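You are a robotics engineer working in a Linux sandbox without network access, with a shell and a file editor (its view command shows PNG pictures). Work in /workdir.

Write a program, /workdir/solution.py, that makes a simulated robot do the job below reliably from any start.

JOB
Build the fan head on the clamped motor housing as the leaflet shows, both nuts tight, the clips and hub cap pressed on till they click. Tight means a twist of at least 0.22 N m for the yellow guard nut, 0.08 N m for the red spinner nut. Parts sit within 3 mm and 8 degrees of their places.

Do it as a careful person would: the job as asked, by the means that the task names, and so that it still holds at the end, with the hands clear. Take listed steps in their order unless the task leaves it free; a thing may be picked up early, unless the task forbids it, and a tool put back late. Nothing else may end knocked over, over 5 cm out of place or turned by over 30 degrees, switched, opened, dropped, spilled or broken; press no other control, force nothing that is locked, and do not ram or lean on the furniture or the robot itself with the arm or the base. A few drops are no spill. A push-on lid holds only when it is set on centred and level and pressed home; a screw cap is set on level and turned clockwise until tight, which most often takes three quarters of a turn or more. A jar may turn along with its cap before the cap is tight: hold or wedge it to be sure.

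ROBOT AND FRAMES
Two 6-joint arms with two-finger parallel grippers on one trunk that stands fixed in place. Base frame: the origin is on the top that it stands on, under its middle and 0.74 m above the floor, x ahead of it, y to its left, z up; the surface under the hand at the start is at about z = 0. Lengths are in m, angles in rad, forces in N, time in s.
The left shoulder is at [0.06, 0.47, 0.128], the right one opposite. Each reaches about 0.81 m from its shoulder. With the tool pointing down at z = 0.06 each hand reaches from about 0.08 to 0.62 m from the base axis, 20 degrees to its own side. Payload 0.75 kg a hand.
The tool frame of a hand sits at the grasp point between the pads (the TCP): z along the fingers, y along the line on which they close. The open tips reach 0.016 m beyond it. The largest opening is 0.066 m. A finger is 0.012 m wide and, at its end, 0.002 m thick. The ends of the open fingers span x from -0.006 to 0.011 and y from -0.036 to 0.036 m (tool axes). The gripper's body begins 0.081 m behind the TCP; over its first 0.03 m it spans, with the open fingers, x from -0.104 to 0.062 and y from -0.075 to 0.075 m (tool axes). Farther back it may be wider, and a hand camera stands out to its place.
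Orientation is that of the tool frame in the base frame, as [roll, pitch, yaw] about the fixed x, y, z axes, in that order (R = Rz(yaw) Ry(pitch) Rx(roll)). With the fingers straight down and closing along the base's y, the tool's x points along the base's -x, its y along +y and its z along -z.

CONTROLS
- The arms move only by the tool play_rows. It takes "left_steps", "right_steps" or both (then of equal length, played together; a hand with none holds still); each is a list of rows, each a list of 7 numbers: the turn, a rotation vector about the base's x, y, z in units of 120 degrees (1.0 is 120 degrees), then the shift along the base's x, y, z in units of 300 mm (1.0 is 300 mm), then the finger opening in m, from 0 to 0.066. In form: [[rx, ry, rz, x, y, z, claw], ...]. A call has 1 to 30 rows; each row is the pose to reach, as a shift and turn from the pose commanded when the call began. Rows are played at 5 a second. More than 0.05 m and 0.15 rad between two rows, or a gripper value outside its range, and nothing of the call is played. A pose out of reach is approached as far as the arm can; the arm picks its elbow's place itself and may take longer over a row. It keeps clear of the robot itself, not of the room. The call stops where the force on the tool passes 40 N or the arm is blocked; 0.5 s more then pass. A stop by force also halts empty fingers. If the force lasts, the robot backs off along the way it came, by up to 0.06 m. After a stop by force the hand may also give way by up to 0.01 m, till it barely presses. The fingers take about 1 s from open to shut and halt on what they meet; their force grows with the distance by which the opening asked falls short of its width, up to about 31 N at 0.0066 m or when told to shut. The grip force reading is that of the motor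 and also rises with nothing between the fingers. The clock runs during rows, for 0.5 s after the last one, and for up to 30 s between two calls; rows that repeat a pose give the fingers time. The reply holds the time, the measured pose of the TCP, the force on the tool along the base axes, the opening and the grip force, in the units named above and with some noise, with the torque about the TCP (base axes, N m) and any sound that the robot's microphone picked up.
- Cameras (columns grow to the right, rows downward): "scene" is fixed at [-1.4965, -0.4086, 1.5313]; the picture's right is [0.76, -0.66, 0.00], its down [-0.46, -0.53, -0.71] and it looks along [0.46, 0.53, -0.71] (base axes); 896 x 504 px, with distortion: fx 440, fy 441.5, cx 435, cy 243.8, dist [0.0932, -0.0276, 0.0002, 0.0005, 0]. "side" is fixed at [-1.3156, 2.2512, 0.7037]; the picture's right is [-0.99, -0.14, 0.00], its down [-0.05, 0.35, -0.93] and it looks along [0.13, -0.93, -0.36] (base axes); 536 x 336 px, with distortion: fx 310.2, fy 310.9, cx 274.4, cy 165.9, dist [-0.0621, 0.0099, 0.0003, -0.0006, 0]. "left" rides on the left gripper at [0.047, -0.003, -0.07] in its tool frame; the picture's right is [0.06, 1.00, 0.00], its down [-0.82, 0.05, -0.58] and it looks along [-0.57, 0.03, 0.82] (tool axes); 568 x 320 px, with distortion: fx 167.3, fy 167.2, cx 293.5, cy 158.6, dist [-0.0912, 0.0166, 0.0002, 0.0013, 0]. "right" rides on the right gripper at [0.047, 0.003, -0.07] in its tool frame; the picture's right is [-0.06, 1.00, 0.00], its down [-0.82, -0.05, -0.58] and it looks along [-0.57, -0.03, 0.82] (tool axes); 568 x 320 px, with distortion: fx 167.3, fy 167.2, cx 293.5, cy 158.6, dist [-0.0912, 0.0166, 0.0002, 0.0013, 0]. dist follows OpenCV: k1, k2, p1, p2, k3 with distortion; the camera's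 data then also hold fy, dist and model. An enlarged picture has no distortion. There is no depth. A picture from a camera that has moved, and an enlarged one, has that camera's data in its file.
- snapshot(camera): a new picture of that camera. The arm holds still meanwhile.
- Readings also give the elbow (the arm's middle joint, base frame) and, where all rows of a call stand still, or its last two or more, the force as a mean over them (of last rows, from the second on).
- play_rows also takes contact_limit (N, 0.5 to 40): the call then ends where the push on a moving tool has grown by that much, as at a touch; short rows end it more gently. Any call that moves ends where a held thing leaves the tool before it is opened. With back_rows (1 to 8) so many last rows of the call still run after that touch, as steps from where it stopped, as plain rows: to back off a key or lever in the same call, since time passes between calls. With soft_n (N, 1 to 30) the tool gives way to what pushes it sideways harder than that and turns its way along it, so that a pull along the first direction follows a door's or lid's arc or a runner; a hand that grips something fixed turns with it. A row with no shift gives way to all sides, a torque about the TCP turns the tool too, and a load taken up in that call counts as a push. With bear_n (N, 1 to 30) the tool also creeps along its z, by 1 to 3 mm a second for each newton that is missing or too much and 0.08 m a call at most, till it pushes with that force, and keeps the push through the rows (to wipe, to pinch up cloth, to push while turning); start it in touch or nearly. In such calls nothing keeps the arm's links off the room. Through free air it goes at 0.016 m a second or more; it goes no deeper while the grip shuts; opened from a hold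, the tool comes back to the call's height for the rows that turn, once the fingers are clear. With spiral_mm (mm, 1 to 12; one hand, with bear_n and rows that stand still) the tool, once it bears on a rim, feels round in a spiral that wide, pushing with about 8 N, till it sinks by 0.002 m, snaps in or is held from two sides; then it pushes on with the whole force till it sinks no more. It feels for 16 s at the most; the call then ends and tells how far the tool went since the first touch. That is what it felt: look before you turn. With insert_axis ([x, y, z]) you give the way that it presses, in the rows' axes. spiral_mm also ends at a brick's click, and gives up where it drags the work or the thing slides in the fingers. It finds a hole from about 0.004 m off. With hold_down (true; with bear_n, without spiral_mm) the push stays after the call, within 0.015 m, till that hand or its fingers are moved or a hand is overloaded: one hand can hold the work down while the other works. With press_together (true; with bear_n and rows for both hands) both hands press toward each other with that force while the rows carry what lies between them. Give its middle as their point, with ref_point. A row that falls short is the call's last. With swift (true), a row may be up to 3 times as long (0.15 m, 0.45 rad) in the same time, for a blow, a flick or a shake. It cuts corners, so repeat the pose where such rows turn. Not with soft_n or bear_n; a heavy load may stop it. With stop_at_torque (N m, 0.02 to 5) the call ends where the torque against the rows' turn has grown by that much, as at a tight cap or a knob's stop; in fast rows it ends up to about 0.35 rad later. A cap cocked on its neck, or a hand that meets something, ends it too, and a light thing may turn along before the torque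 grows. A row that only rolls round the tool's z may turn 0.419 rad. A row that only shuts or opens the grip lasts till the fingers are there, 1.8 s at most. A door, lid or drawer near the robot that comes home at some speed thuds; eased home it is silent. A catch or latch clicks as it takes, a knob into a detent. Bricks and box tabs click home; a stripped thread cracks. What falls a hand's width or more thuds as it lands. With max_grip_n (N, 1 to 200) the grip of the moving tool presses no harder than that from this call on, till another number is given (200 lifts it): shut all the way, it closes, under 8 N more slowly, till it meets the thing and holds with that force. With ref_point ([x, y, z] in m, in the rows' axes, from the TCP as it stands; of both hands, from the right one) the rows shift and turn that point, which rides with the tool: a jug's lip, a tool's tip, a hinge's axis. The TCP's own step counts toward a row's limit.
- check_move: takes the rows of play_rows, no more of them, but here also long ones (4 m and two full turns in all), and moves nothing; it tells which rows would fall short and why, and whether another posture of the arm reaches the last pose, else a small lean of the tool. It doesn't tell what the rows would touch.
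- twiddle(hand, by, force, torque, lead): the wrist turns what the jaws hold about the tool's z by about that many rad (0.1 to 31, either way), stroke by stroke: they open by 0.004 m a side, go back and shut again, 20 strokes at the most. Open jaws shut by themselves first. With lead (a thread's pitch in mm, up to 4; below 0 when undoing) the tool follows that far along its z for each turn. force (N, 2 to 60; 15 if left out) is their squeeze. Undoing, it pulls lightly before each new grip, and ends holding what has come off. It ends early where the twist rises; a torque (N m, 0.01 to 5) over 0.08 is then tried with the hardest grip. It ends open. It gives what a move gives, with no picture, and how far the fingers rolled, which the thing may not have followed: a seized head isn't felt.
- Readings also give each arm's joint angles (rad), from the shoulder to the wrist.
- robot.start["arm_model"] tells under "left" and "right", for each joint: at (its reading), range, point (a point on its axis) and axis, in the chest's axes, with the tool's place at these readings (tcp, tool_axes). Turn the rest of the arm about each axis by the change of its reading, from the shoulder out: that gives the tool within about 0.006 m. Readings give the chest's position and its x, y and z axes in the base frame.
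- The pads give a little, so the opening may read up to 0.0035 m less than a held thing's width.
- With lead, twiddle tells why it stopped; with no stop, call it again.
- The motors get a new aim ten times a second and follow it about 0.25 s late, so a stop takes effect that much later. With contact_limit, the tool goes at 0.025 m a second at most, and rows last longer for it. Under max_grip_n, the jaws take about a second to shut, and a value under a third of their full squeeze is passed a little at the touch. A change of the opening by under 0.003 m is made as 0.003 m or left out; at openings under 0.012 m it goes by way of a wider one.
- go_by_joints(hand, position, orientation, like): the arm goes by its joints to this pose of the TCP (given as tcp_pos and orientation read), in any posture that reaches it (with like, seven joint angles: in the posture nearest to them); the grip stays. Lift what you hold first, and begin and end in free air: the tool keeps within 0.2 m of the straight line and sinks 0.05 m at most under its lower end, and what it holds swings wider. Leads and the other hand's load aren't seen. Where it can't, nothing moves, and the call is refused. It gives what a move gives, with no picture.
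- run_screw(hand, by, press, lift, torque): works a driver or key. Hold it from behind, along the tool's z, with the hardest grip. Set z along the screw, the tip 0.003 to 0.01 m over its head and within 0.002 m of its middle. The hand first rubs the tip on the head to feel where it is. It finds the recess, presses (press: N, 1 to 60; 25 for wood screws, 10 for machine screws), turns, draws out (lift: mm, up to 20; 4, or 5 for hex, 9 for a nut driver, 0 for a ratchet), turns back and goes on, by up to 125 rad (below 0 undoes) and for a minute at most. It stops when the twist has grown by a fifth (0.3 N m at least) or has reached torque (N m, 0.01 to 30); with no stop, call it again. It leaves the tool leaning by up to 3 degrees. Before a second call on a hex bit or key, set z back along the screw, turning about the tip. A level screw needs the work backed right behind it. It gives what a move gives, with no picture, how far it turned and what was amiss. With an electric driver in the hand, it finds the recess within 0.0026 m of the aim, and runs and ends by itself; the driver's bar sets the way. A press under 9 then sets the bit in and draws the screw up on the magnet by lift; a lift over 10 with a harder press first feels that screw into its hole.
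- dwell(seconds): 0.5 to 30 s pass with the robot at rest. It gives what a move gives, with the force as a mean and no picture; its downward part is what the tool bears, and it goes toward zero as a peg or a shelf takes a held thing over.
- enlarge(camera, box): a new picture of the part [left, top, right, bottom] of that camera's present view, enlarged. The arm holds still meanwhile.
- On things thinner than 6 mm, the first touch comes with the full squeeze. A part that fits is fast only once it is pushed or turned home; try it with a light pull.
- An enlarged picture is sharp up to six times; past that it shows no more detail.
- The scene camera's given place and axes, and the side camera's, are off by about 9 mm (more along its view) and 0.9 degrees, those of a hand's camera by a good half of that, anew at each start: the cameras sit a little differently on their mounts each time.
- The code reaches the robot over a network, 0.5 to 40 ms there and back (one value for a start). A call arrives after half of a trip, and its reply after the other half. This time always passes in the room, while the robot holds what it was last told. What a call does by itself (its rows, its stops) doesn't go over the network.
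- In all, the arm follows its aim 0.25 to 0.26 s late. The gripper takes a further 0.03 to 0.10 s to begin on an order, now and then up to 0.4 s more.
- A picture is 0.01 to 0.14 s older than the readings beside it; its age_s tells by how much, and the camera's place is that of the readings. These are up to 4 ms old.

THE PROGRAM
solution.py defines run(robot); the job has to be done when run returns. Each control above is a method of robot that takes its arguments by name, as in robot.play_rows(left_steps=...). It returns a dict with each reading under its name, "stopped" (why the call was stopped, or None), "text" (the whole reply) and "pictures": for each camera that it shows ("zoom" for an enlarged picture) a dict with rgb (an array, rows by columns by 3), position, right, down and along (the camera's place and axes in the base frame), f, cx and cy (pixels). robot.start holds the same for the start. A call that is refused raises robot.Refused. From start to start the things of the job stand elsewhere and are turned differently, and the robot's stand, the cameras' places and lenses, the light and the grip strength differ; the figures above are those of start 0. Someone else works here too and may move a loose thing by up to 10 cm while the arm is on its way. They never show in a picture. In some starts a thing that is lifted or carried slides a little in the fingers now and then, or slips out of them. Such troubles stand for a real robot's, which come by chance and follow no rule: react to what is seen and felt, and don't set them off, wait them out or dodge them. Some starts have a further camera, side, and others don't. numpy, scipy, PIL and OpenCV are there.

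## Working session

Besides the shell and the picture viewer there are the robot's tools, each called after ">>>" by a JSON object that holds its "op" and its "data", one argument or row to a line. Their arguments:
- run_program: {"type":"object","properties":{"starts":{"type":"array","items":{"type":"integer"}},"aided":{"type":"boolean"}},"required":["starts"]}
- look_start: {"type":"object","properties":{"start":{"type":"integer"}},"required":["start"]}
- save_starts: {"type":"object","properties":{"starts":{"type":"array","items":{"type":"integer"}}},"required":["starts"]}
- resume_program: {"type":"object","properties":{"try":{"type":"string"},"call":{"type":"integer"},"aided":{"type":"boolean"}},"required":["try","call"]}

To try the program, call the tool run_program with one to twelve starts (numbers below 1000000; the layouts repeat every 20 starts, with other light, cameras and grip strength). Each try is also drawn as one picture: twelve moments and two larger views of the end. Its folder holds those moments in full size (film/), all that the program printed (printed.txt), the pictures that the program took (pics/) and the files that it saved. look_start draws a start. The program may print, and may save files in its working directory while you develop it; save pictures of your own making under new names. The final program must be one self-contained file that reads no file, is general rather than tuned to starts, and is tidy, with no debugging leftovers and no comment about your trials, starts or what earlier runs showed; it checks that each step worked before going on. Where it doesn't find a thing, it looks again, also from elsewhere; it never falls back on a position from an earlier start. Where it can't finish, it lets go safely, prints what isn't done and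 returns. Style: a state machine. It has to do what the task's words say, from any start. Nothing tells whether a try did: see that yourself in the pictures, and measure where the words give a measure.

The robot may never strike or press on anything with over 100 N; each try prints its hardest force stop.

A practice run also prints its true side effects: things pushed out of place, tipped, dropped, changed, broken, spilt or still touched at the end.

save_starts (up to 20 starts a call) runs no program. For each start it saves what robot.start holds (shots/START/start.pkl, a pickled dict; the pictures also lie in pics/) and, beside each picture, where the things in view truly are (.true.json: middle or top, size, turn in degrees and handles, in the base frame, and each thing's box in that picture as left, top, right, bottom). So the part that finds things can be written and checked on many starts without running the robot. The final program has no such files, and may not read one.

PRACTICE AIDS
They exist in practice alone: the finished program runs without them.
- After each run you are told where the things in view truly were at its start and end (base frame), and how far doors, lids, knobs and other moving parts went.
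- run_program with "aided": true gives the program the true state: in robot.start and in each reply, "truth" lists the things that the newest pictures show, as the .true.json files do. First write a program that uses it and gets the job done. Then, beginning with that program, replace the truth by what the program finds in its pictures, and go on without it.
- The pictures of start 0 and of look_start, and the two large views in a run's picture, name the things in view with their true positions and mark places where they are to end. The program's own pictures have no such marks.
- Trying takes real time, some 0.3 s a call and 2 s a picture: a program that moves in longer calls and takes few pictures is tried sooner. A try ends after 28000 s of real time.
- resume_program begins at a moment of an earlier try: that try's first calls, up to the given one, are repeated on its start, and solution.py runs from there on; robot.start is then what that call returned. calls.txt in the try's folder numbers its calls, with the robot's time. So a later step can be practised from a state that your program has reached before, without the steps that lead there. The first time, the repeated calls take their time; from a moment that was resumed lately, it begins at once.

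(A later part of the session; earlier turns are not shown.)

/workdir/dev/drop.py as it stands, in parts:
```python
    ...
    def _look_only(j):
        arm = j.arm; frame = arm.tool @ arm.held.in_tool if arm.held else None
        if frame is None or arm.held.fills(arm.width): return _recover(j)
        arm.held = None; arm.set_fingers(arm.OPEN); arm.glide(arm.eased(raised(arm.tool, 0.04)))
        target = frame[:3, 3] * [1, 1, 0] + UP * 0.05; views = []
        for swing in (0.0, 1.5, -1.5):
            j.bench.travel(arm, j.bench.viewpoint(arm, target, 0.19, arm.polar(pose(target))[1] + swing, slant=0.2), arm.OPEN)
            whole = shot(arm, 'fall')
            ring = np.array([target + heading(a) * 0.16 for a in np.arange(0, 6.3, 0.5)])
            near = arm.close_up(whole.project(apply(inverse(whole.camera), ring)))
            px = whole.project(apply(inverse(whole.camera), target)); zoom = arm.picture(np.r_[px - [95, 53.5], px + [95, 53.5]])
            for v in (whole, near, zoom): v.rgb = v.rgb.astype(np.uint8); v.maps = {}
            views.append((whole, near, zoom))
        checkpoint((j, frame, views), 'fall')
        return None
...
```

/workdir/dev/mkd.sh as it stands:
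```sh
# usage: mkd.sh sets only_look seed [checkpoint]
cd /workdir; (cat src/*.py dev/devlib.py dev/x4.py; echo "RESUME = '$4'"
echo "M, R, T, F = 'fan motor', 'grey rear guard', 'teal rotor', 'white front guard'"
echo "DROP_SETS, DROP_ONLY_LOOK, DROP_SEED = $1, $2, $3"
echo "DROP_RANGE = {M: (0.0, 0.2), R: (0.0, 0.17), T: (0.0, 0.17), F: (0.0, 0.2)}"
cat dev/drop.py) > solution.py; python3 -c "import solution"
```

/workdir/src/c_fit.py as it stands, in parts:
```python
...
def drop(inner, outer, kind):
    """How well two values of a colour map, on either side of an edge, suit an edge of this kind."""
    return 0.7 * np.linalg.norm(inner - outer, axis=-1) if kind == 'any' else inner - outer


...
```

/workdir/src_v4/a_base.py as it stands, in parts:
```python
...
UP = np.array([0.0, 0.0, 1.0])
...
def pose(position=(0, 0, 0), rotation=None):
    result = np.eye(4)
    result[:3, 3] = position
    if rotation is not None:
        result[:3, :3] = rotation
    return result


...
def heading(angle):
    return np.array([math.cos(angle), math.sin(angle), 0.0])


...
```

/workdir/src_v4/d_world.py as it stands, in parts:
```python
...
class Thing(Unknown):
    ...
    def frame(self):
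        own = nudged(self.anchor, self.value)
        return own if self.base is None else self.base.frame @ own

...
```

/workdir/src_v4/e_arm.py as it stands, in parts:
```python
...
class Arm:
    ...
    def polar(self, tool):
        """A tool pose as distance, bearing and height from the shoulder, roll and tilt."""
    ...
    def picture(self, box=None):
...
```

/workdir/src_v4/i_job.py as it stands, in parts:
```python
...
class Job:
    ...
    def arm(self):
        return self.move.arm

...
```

View /tmp/g.jpg

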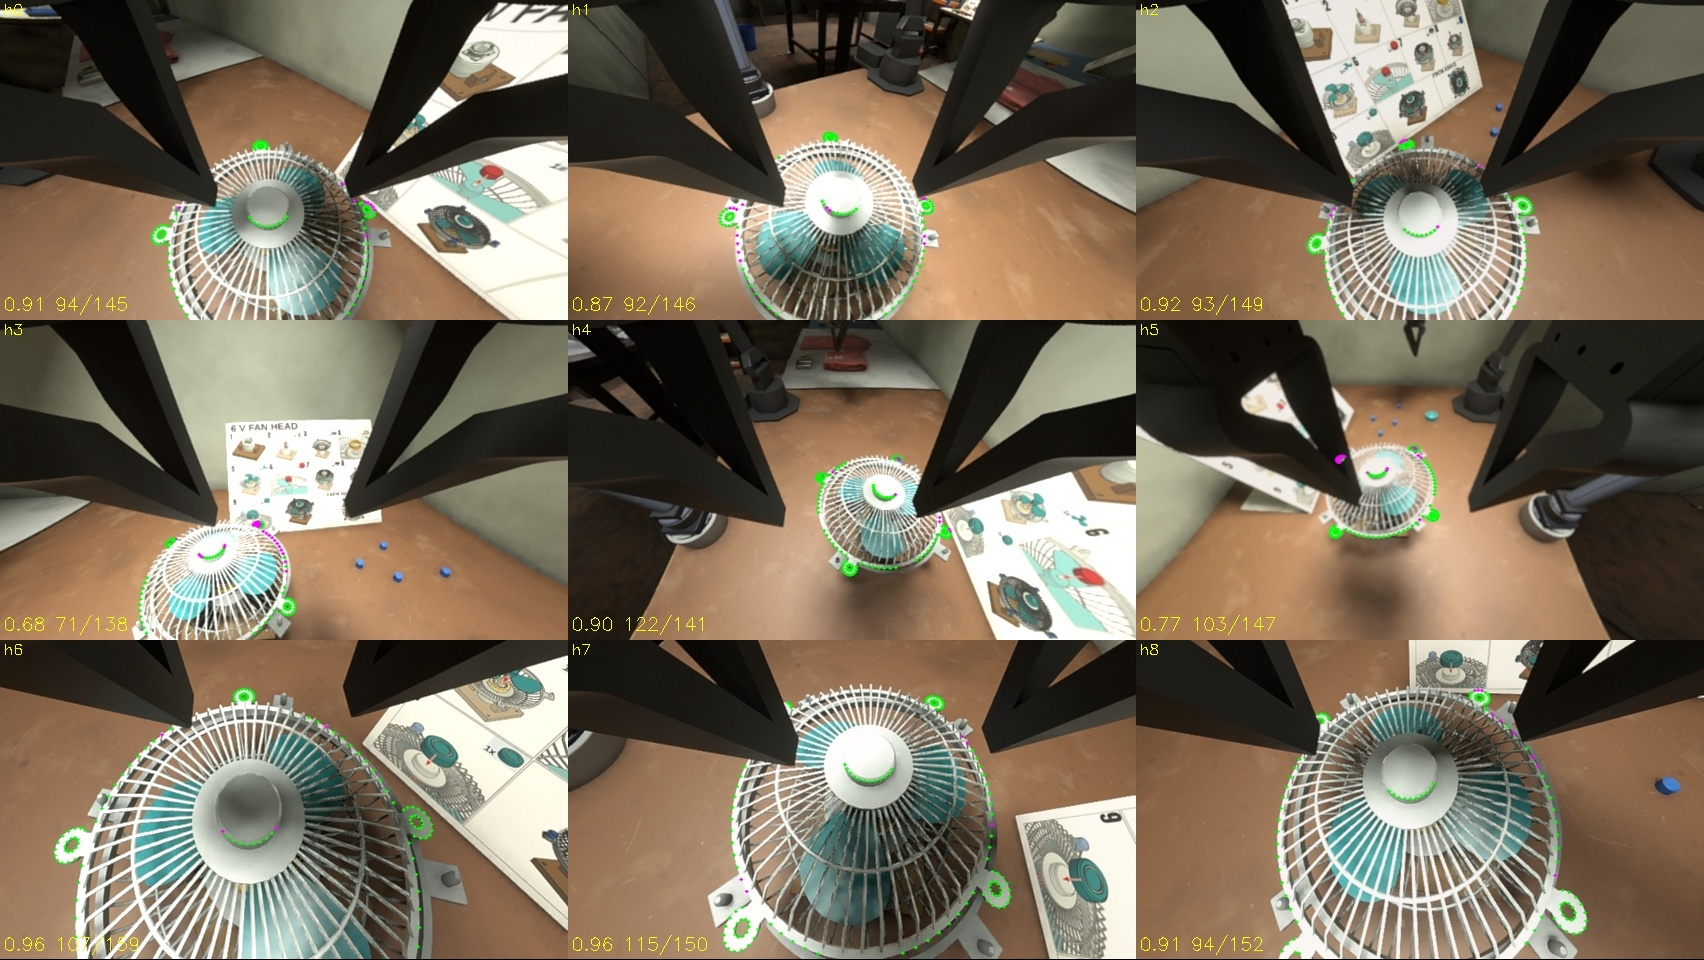

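```bash
cd /workdir; python3 - <<'E'
s=open('dev/drop.py').read()
s=s.replace("target = frame[:3, 3] * [1, 1, 0] + UP * 0.05","target = frame[:3, 3] * [1, 1, 0] + UP * 0.08").replace("target, 0.19, arm.polar(pose(target))[1] + swing, slant=0.2)","target, 0.21, arm.polar(pose(target))[1] + swing, slant=0.3)")
s=s.replace("; zoom = arm.picture(np.r_[px - [95, 53.5], px + [95, 53.5]])","").replace("(whole, near, zoom)","(whole, near)").replace("heading(a) * 0.16","heading(a) * 0.19")
s=s.replace("arm = j.arm; frame = arm.tool","if j.move is None: return _recover(j)\n        arm = j.arm; frame = arm.tool")
open('dev/drop.py','w').write(s)
E
sed -i 's/M: (0.0, 0.2), R: (0.0, 0.17), T: (0.0, 0.17), F: (0.0, 0.2)/M: (0.0, 0.2), R: (0.0, 0.08), T: (0.02, 0.12), F: (0.02, 0.16)/' dev/mkd.sh
sh dev/mkd.sh "[[F],[F],[F],[R],[R],[T]]" True 0
```

```text
(no output)
```

>>> {"op": "run_program", "data": {
  "starts": [40,41,42,43,44,45,46,47,48,49,50,51]
}}

```text
start 40: the program ran to its end; ended at 699 s after 364 calls; force stops 0; side effects: none; picture: runs/049_start40/film.png
truly, at the start (base frame, m): fan motor middle [0.172, 0.04, 0.039], turned -120.0 degrees; grey rear guard middle [0.197, 0.201, 0.022], turned -83.0 degrees; teal rotor middle [0.411, 0.19, 0.01], turned -17.0 degrees; white front guard middle [0.16, -0.195, 0.026], turned -71.0 degrees; yellow guard nut middle [0.415, 0.37, 0.007], turned -16.0 degrees; red spinner nut middle [0.337, -0.046, 0.008], turned 29.0 degrees; teal hub cap middle [0.432, -0.279, 0.007], turned 96.0 degrees; blue guard clip middle [0.391, -0.004, 0.007], turned -27.0 degrees; blue guard clip middle [0.453, -0.337, 0.007], turned -107.0 degrees; blue guard clip middle [0.349, -0.168, 0.007], turned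 -59.0 degrees; blue guard clip middle [0.432, -0.155, 0.007], turned -179.0 degrees; leaflet middle [0.584, -0.14, 0.133], turned -90.0 degrees
truly, at the end (base frame, m): fan motor middle [0.26, -0.02, 0.087], turned -90.0 degrees; grey rear guard middle [0.26, -0.02, 0.092], turned 0.0 degrees; teal rotor middle [0.258, -0.028, 0.106], turned -66.0 degrees; white front guard middle [0.219, -0.156, 0.079], turned -105.0 degrees; yellow guard nut middle [0.26, -0.02, 0.081], turned -79.0 degrees; red spinner nut middle [0.26, -0.02, 0.124], turned -90.0 degrees; teal hub cap middle [0.432, -0.279, 0.007], turned 96.0 degrees; blue guard clip middle [0.349, -0.168, 0.007], turned -59.0 degrees; blue guard clip middle [0.432, -0.155, 0.007], turned -179.0 degrees; leaflet middle [0.584, -0.14, 0.133], turned -90.0 degrees
approach: the red spinner nut is not where it was
carry: the right arm was stopped on its way

start 41: the program ran to its end; ended at 690 s after 348 calls; force stops 0; side effects: none; picture: runs/049_start41/film.png
truly, at the start (base frame, m): fan motor middle [0.221, -0.032, 0.039], turned 127.0 degrees; grey rear guard middle [0.24, 0.143, 0.022], turned -76.0 degrees; teal rotor middle [0.569, 0.231, 0.01], turned -126.0 degrees; white front guard middle [0.359, -0.245, 0.026], turned -91.0 degrees; yellow guard nut middle [0.181, 0.32, 0.007], turned -59.0 degrees; red spinner nut middle [0.401, -0.033, 0.008], turned -134.0 degrees; teal hub cap middle [0.205, -0.397, 0.007], turned -150.0 degrees; blue guard clip middle [0.216, -0.16, 0.007], turned 131.0 degrees; blue guard clip middle [0.453, -0.113, 0.007], turned 19.0 degrees; blue guard clip middle [0.495, -0.226, 0.007], turned -46.0 degrees; blue guard clip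 middle [0.336, -0.436, 0.007], turned -74.0 degrees; leaflet middle [0.634, -0.14, 0.133], turned -90.0 degrees
truly, at the end (base frame, m): fan motor middle [0.31, -0.021, 0.087], turned 86.0 degrees; grey rear guard middle [0.31, -0.02, 0.092], turned -91.0 degrees; teal rotor middle [0.304, -0.016, 0.106], turned -177.0 degrees; white front guard middle [0.301, -0.293, 0.026], turned 71.0 degrees; yellow guard nut middle [0.31, -0.02, 0.081], turned -94.0 degrees; red spinner nut middle [0.31, -0.021, 0.124], turned -63.0 degrees; teal hub cap middle [0.205, -0.397, 0.007], turned -150.0 degrees; blue guard clip middle [0.216, -0.16, 0.007], turned 131.0 degrees; blue guard clip middle [0.453, -0.113, 0.007], turned 19.0 degrees; blue guard clip middle [0.495, -0.226, 0.007], turned -46.0 degrees; blue guard clip middle [0.336, -0.436, 0.007], turned -74.0 degrees; leaflet middle [0.634, -0.14, 0.133], turned -90.0 degrees
carry: the right arm was stopped on its way

start 42: the program ran to its end; ended at 812 s after 425 calls; force stops 0; side effects: none; picture: runs/049_start42/film.png
truly, at the start (base frame, m): fan motor middle [0.288, 0.03, 0.039], turned -92.0 degrees; grey rear guard middle [0.325, 0.212, 0.022], turned -80.0 degrees; teal rotor middle [0.568, 0.205, 0.01], turned -68.0 degrees; white front guard middle [0.24, -0.183, 0.026], turned -105.0 degrees; yellow guard nut middle [0.383, 0.406, 0.007], turned 177.0 degrees; red spinner nut middle [0.475, 0.024, 0.008], turned 63.0 degrees; teal hub cap middle [0.249, -0.384, 0.007], turned 146.0 degrees; blue guard clip middle [0.27, 0.071, 0.007], turned 153.0 degrees; blue guard clip middle [0.375, -0.337, 0.007], turned -163.0 degrees; blue guard clip middle [0.441,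 -0.107, 0.007], turned 149.0 degrees; blue guard clip middle [0.37, -0.442, 0.007], turned 129.0 degrees; leaflet middle [0.631, -0.196, 0.133], turned -88.0 degrees
truly, at the end (base frame, m): fan motor middle [0.36, -0.019, 0.087], turned -94.0 degrees; grey rear guard middle [0.36, -0.02, 0.092], turned -88.0 degrees; teal rotor middle [0.353, -0.022, 0.106], turned -117.0 degrees; white front guard middle [0.281, -0.161, 0.076], turned -109.0 degrees; yellow guard nut middle [0.36, -0.02, 0.081], turned 72.0 degrees; red spinner nut middle [0.36, -0.019, 0.124], turned 10.0 degrees; teal hub cap middle [0.249, -0.384, 0.007], turned 146.0 degrees; blue guard clip middle [0.414, -0.277, 0.007], turned 123.0 degrees; blue guard clip middle [0.375, -0.337, 0.007], turned -163.0 degrees; blue guard clip middle [0.456, -0.356, 0.007], turned 162.0 degrees; blue guard clip middle [0.37, -0.442, 0.007], turned 129.0 degrees; leaflet middle [0.631, -0.196, 0.133], turned -88.0 degrees
carry: the right arm was stopped on its way

start 43: the program ran to its end; ended at 675 s after 343 calls; force stops 0; side effects: none; picture: runs/049_start43/film.png
truly, at the start (base frame, m): fan motor middle [0.353, 0.388, 0.039], turned 150.0 degrees; grey rear guard middle [0.198, 0.183, 0.022], turned -85.0 degrees; teal rotor middle [0.416, 0.208, 0.01], turned -64.0 degrees; white front guard middle [0.213, -0.157, 0.026], turned 158.0 degrees; yellow guard nut middle [0.507, 0.358, 0.007], turned 177.0 degrees; red spinner nut middle [0.489, 0.03, 0.008], turned -97.0 degrees; teal hub cap middle [0.424, -0.381, 0.007], turned 108.0 degrees; blue guard clip middle [0.41, -0.084, 0.007], turned 87.0 degrees; blue guard clip middle [0.392, -0.161, 0.007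], turned 151.0 degrees; blue guard clip middle [0.218, 0.048, 0.007], turned -102.0 degrees; blue guard clip middle [0.456, -0.129, 0.007], turned -9.0 degrees; leaflet middle [0.634, -0.09, 0.133], turned -90.0 degrees
truly, at the end (base frame, m): fan motor middle [0.31, 0.03, 0.087], turned 87.0 degrees; grey rear guard middle [0.311, 0.029, 0.092], turned -90.0 degrees; teal rotor middle [0.304, 0.025, 0.106], turned -96.0 degrees; white front guard middle [0.284, -0.094, 0.082], turned 74.0 degrees; yellow guard nut middle [0.31, 0.03, 0.081], turned 104.0 degrees; red spinner nut middle [0.31, 0.03, 0.124], turned -76.0 degrees; teal hub cap middle [0.424, -0.381, 0.007], turned 108.0 degrees; blue guard clip middle [0.41, -0.084, 0.007], turned 87.0 degrees; blue guard clip middle [0.392, -0.161, 0.007], turned 151.0 degrees; blue guard clip middle [0.386, -0.28, 0.007], turned 95.0 degrees; leaflet middle [0.634, -0.09, 0.133], turned -90.0 degrees
carry: the right arm was stopped on its way

start 44: the program ran to its end; ended at 264 s after 165 calls; force stops 0; side effects: none; picture: runs/049_start44/film.png
truly, at the start (base frame, m): fan motor middle [0.462, -0.025, 0.039], turned 42.0 degrees; grey rear guard middle [0.214, 0.227, 0.022], turned -33.0 degrees; teal rotor middle [0.541, 0.232, 0.01], turned 170.0 degrees; white front guard middle [0.218, -0.223, 0.026], turned -162.0 degrees; yellow guard nut middle [0.436, 0.392, 0.007], turned -71.0 degrees; red spinner nut middle [0.448, -0.292, 0.008], turned 6.0 degrees; teal hub cap middle [0.489, -0.399, 0.007], turned 29.0 degrees; blue guard clip middle [0.189, 0.045, 0.007], turned 2.0 degrees; blue guard clip middle [0.298, -0.055, 0.007], turned 24.0 degrees; blue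 guard clip middle [0.416, 0.08, 0.007], turned -32.0 degrees; blue guard clip middle [0.36, -0.385, 0.007], turned -150.0 degrees; leaflet middle [0.634, -0.09, 0.133], turned -90.0 degrees
truly, at the end (base frame, m): fan motor middle [0.31, 0.03, 0.087], turned 90.0 degrees; grey rear guard middle [0.236, 0.153, 0.029], turned -71.0 degrees; teal rotor middle [0.541, 0.232, 0.01], turned 170.0 degrees; white front guard middle [0.218, -0.223, 0.026], turned -162.0 degrees; yellow guard nut middle [0.436, 0.392, 0.007], turned -71.0 degrees; red spinner nut middle [0.448, -0.292, 0.008], turned 6.0 degrees; teal hub cap middle [0.489, -0.399, 0.007], turned 29.0 degrees; blue guard clip middle [0.41, -0.202, 0.007], turned -38.0 degrees; blue guard clip middle [0.131, -0.076, 0.007], turned -38.0 degrees; blue guard clip middle [0.36, -0.385, 0.007], turned -150.0 degrees; leaflet middle [0.634, -0.09, 0.133], turned -90.0 degrees
carry: the left arm was stopped on its way

start 45: the program ran to its end; ended at 228 s after 151 calls; force stops 0; side effects: none; picture: runs/049_start45/film.png
truly, at the start (base frame, m): fan motor middle [0.38, 0.286, 0.039], turned -108.0 degrees; grey rear guard middle [0.206, 0.245, 0.022], turned -71.0 degrees; teal rotor middle [0.536, 0.348, 0.01], turned -6.0 degrees; white front guard middle [0.329, -0.136, 0.026], turned -79.0 degrees; yellow guard nut middle [0.401, 0.183, 0.007], turned -46.0 degrees; red spinner nut middle [0.381, 0.023, 0.008], turned -96.0 degrees; teal hub cap middle [0.419, -0.382, 0.007], turned 97.0 degrees; blue guard clip middle [0.341, 0.041, 0.007], turned 23.0 degrees; blue guard clip middle [0.403, -0.322, 0.007], turned -4.0 degrees; leaflet middle [0.58, -0.06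, 0.133], turned -89.0 degrees
truly, at the end (base frame, m): fan motor middle [0.26, 0.03, 0.087], turned -89.0 degrees; grey rear guard middle [0.199, 0.162, 0.029], turned -43.0 degrees; teal rotor middle [0.536, 0.348, 0.01], turned -6.0 degrees; white front guard middle [0.329, -0.136, 0.026], turned -79.0 degrees; yellow guard nut middle [0.401, 0.183, 0.007], turned -46.0 degrees; red spinner nut middle [0.381, 0.023, 0.008], turned -96.0 degrees; teal hub cap middle [0.419, -0.382, 0.007], turned 97.0 degrees; blue guard clip middle [0.101, -0.122, 0.007], turned 151.0 degrees; blue guard clip middle [0.403, -0.322, 0.007], turned -4.0 degrees; blue guard clip middle [0.141, -0.221, 0.007], turned -5.0 degrees; leaflet middle [0.58, -0.06, 0.133], turned -89.0 degrees
carry: the left arm was stopped on its way

start 46: the program ran to its end; ended at 409 s after 249 calls; force stops 0; side effects: none; picture: runs/049_start46/film.png
truly, at the start (base frame, m): fan motor middle [0.388, 0.262, 0.039], turned 109.0 degrees; grey rear guard middle [0.178, 0.159, 0.022], turned 0.0 degrees; teal rotor middle [0.522, 0.259, 0.01], turned -150.0 degrees; white front guard middle [0.253, -0.174, 0.026], turned 68.0 degrees; yellow guard nut middle [0.49, 0.404, 0.007], turned -171.0 degrees; red spinner nut middle [0.458, -0.158, 0.008], turned -112.0 degrees; teal hub cap middle [0.248, -0.396, 0.007], turned -152.0 degrees; blue guard clip middle [0.435, -0.005, 0.007], turned 117.0 degrees; blue guard clip middle [0.474, 0.064, 0.007], turned -28.0 degrees; blue guard clip middle [0.389, 0.012, 0.007], turned -105.0 degrees; leaflet middle [0.636, -0.089, 0.133], turned -90.0 degrees
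truly, at the end (base frame, m): fan motor middle [0.31, 0.03, 0.087], turned 90.0 degrees; grey rear guard middle [0.31, 0.031, 0.092], turned 0.0 degrees; teal rotor middle [0.52, 0.167, 0.01], turned 29.0 degrees; white front guard middle [0.253, -0.174, 0.026], turned 68.0 degrees; yellow guard nut middle [0.31, 0.03, 0.081], turned 140.0 degrees; red spinner nut middle [0.458, -0.158, 0.008], turned -112.0 degrees; teal hub cap middle [0.248, -0.396, 0.007], turned -152.0 degrees; blue guard clip middle [0.474, 0.064, 0.007], turned -28.0 degrees; blue guard clip middle [0.542, -0.333, 0.007], turned 69.0 degrees; leaflet middle [0.636, -0.089, 0.133], turned -90.0 degrees
carry: the left arm was stopped on its way

start 47: the program ran to its end; ended at 680 s after 354 calls; force stops 0; side effects: none; picture: runs/049_start47/film.png
truly, at the start (base frame, m): fan motor middle [0.29, 0.359, 0.039], turned -180.0 degrees; grey rear guard middle [0.209, 0.167, 0.022], turned -54.0 degrees; teal rotor middle [0.457, 0.248, 0.01], turned -96.0 degrees; white front guard middle [0.132, -0.203, 0.026], turned 4.0 degrees; yellow guard nut middle [0.445, 0.392, 0.007], turned -98.0 degrees; red spinner nut middle [0.493, -0.095, 0.008], turned 39.0 degrees; teal hub cap middle [0.296, -0.428, 0.007], turned -153.0 degrees; blue guard clip middle [0.487, -0.275, 0.007], turned -97.0 degrees; blue guard clip middle [0.418, -0.332, 0.007], turned 162.0 degrees; blue guard clip middle [0.372, -0.184, 0.007], turned -31.0 degrees; leaflet middle [0.634, -0.14, 0.133], turned -90.0 degrees
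truly, at the end (base frame, m): fan motor middle [0.31, -0.021, 0.087], turned -92.0 degrees; grey rear guard middle [0.31, -0.02, 0.092], turned -88.0 degrees; teal rotor middle [0.303, -0.02, 0.106], turned -144.0 degrees; white front guard middle [0.176, -0.05, 0.08], turned 94.0 degrees; yellow guard nut middle [0.31, -0.02, 0.081], turned -149.0 degrees; red spinner nut middle [0.31, -0.021, 0.124], turned 7.0 degrees; teal hub cap middle [0.296, -0.428, 0.007], turned -153.0 degrees; blue guard clip middle [0.487, -0.275, 0.007], turned -97.0 degrees; blue guard clip middle [0.418, -0.332, 0.007], turned 162.0 degrees; blue guard clip middle [0.422, -0.24, 0.007], turned 8.0 degrees; blue guard clip middle [0.372, -0.184, 0.007], turned -31.0 degrees; leaflet middle [0.634, -0.14, 0.133], turned -90.0 degrees
carry: the right arm was stopped on its way

start 48: the program ran to its end; ended at 187 s after 130 calls; force stops 0; side effects: none; picture: runs/049_start48/film.png
truly, at the start (base frame, m): fan motor middle [0.481, 0.32, 0.039], turned 31.0 degrees; grey rear guard middle [0.191, 0.078, 0.022], turned 159.0 degrees; teal rotor middle [0.554, 0.215, 0.01], turned 92.0 degrees; white front guard middle [0.282, -0.198, 0.026], turned -120.0 degrees; yellow guard nut middle [0.318, 0.33, 0.007], turned -160.0 degrees; red spinner nut middle [0.442, -0.374, 0.008], turned 125.0 degrees; teal hub cap middle [0.302, -0.368, 0.007], turned 86.0 degrees; blue guard clip middle [0.479, -0.415, 0.007], turned 85.0 degrees; blue guard clip middle [0.511, -0.263, 0.007], turned 44.0 degrees; blue guard clip middle [0.531, -0.446, 0.007], turned -147.0 degrees
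truly, at the end (base frame, m): fan motor middle [0.36, -0.02, 0.087], turned -90.0 degrees; grey rear guard middle [0.22, 0.056, 0.024], turned 165.0 degrees; teal rotor middle [0.554, 0.215, 0.01], turned 92.0 degrees; white front guard middle [0.282, -0.198, 0.026], turned -120.0 degrees; yellow guard nut middle [0.318, 0.33, 0.007], turned -160.0 degrees; red spinner nut middle [0.442, -0.374, 0.008], turned 125.0 degrees; teal hub cap middle [0.302, -0.368, 0.007], turned 86.0 degrees; blue guard clip middle [0.479, -0.415, 0.007], turned 85.0 degrees; blue guard clip middle [0.511, -0.263, 0.007], turned 44.0 degrees; blue guard clip middle [0.531, -0.446, 0.007], turned -147.0 degrees; leaflet middle [0.679, -0.174, 0.133], turned -92.0 degrees
carry: the left arm was stopped on its way

start 49: the program ran to its end; ended at 260 s after 165 calls; force stops 0; side effects: none; picture: runs/049_start49/film.png
truly, at the start (base frame, m): fan motor middle [0.344, 0.05, 0.039], turned 173.0 degrees; grey rear guard middle [0.048, 0.168, 0.022], turned -179.0 degrees; teal rotor middle [0.473, 0.181, 0.01], turned -10.0 degrees; white front guard middle [0.159, -0.273, 0.026], turned -86.0 degrees; yellow guard nut middle [0.369, 0.422, 0.007], turned 76.0 degrees; red spinner nut middle [0.385, -0.054, 0.008], turned -4.0 degrees; teal hub cap middle [0.379, -0.373, 0.007], turned 162.0 degrees; blue guard clip middle [0.347, -0.1, 0.007], turned 98.0 degrees; blue guard clip middle [0.323, -0.136, 0.007], turned -11.0 degrees; blue guard clip middle [0.287, -0.137, 0.007], turned -120.0 degrees; blue guard clip middle [0.44, -0.272, 0.007], turned 82.0 degrees; leaflet middle [0.584, -0.14, 0.133], turned -90.0 degrees
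truly, at the end (base frame, m): fan motor middle [0.26, -0.02, 0.087], turned 89.0 degrees; grey rear guard middle [0.189, 0.17, 0.022], turned -171.0 degrees; teal rotor middle [0.473, 0.181, 0.01], turned -10.0 degrees; white front guard middle [0.159, -0.273, 0.026], turned -86.0 degrees; yellow guard nut middle [0.369, 0.422, 0.007], turned 76.0 degrees; red spinner nut middle [0.385, -0.054, 0.008], turned -4.0 degrees; teal hub cap middle [0.379, -0.373, 0.007], turned 162.0 degrees; blue guard clip middle [0.34, -0.279, 0.007], turned 128.0 degrees; blue guard clip middle [0.381, -0.198, 0.007], turned 5.0 degrees; blue guard clip middle [0.301, -0.201, 0.007], turned 133.0 degrees; blue guard clip middle [0.44, -0.272, 0.007], turned 82.0 degrees; leaflet middle [0.584, -0.14, 0.133], turned -90.0 degrees
carry: the left arm was stopped on its way

start 50: the program ran to its end; ended at 203 s after 151 calls; force stops 0; side effects: none; picture: runs/049_start50/film.png
truly, at the start (base frame, m): fan motor middle [0.49, -0.003, 0.039], turned 136.0 degrees; grey rear guard middle [0.244, 0.22, 0.022], turned -79.0 degrees; teal rotor middle [0.561, 0.224, 0.01], turned -83.0 degrees; white front guard middle [0.325, -0.198, 0.026], turned -79.0 degrees; yellow guard nut middle [0.516, 0.405, 0.007], turned 178.0 degrees; red spinner nut middle [0.438, 0.168, 0.008], turned 23.0 degrees; teal hub cap middle [0.483, -0.331, 0.007], turned 8.0 degrees; blue guard clip middle [0.44, -0.422, 0.007], turned -66.0 degrees; blue guard clip middle [0.474, -0.182, 0.007], turned -64.0 degrees; blue guard clip middle [0.414, 0.083, 0.007], turned -3.0 degrees; leaflet middle [0.634, -0.09, 0.133], turned -90.0 degrees
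truly, at the end (base frame, m): fan motor middle [0.31, 0.03, 0.087], turned 90.0 degrees; grey rear guard middle [0.251, 0.194, 0.022], turned -76.0 degrees; teal rotor middle [0.561, 0.224, 0.01], turned -83.0 degrees; white front guard middle [0.325, -0.198, 0.026], turned -79.0 degrees; yellow guard nut middle [0.516, 0.405, 0.007], turned 178.0 degrees; red spinner nut middle [0.438, 0.168, 0.008], turned 23.0 degrees; teal hub cap middle [0.483, -0.331, 0.007], turned 8.0 degrees; blue guard clip middle [0.173, 0.058, 0.007], turned 81.0 degrees; blue guard clip middle [0.44, -0.422, 0.007], turned -66.0 degrees; blue guard clip middle [0.474, -0.182, 0.007], turned -64.0 degrees; leaflet middle [0.634, -0.09, 0.133], turned -90.0 degrees
carry: the left arm was stopped on its way

start 51: the program ran to its end; ended at 753 s after 388 calls; force stops 0; side effects: none; picture: runs/049_start51/film.png
truly, at the start (base frame, m): fan motor middle [0.53, -0.084, 0.039], turned 143.0 degrees; grey rear guard middle [0.279, 0.212, 0.022], turned -10.0 degrees; teal rotor middle [0.584, 0.239, 0.01], turned 63.0 degrees; white front guard middle [0.365, -0.201, 0.026], turned 3.0 degrees; yellow guard nut middle [0.541, 0.427, 0.007], turned 150.0 degrees; red spinner nut middle [0.547, -0.003, 0.008], turned 67.0 degrees; teal hub cap middle [0.53, -0.405, 0.007], turned -147.0 degrees; blue guard clip middle [0.515, 0.089, 0.007], turned -123.0 degrees; blue guard clip middle [0.459, -0.33, 0.007], turned 117.0 degrees; blue guard clip middle [0.464, 0.031, 0.007], turned -170.0 degrees; blue guard clip middle [0.283, -0.333, 0.007], turned 106.0 degrees; leaflet middle [0.685, -0.085, 0.133], turned -90.0 degrees
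truly, at the end (base frame, m): fan motor middle [0.36, -0.021, 0.087], turned 86.0 degrees; grey rear guard middle [0.36, -0.02, 0.092], turned 0.0 degrees; teal rotor middle [0.366, -0.017, 0.106], turned 75.0 degrees; white front guard middle [0.382, -0.203, 0.026], turned 3.0 degrees; yellow guard nut middle [0.36, -0.02, 0.081], turned -1.0 degrees; red spinner nut middle [0.36, -0.021, 0.124], turned 18.0 degrees; teal hub cap middle [0.53, -0.405, 0.007], turned -147.0 degrees; blue guard clip middle [0.515, 0.089, 0.007], turned -123.0 degrees; blue guard clip middle [0.459, -0.33, 0.007], turned 117.0 degrees; blue guard clip middle [0.147, -0.041, 0.007], turned 145.0 degrees; blue guard clip middle [0.283, -0.333, 0.007], turned 106.0 degrees; leaflet middle [0.685, -0.085, 0.133], turned -90.0 degrees
approach: the grey rear guard is not where it was
carry: the right arm was stopped on its way
```

```bash
cd /workdir; wc -l src/*.py; diff -rq src src_v4; ls dev | head -80
```

```text
   195 src/a_base.py
   486 src/b_shapes.py
   183 src/c_fit.py
   145 src/d_world.py
   284 src/e_arm.py
   160 src/f_bench.py
   211 src/g_eyes.py
   205 src/h_plan.py
   320 src/i_job.py
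  2189 total
Files src/b_shapes.py and src_v4/b_shapes.py differ
Files src/c_fit.py and src_v4/c_fit.py differ
Files src/g_eyes.py and src_v4/g_eyes.py differ
a.png
a2.py
a3.py
a4.py
b.png
ba.py
ba1.pkl
ba2.pkl
ba2.py
ck.py
cover.py
devlib.py
drop.py
e1.py
e2.py
e3.py
e4.py
e5.py
e6.py
e7.py
e8.py
ed.py
f1.py
f2.py
fall.py
fall1.py
fall2.py
fall3.py
g1.py
g2.py
g3.py
geo.pkl
geo.py
grid.py
h1.py
h2.py
h3.py
kin.py
lay.py
lay2.py
lays.py
lg.sh
lin.pkl
lin.py
lin2.py
m0.png
m1.png
m2.png
m3.png
mk.sh
mkd.sh
mkx.sh
mont.py
o1.txt
o2.txt
off.py
ortho.py
pin.py
pin2.py
plot.py
presses.py
refit.py
s.sh
screws.py
see.sh
sim.py
simall.sh
sum.py
sv.py
t.py
tamps.py
tcam.py
tr.py
tune.py
x1.py
x2.py
x3.py
x4.py
x5.py
x6.py
```

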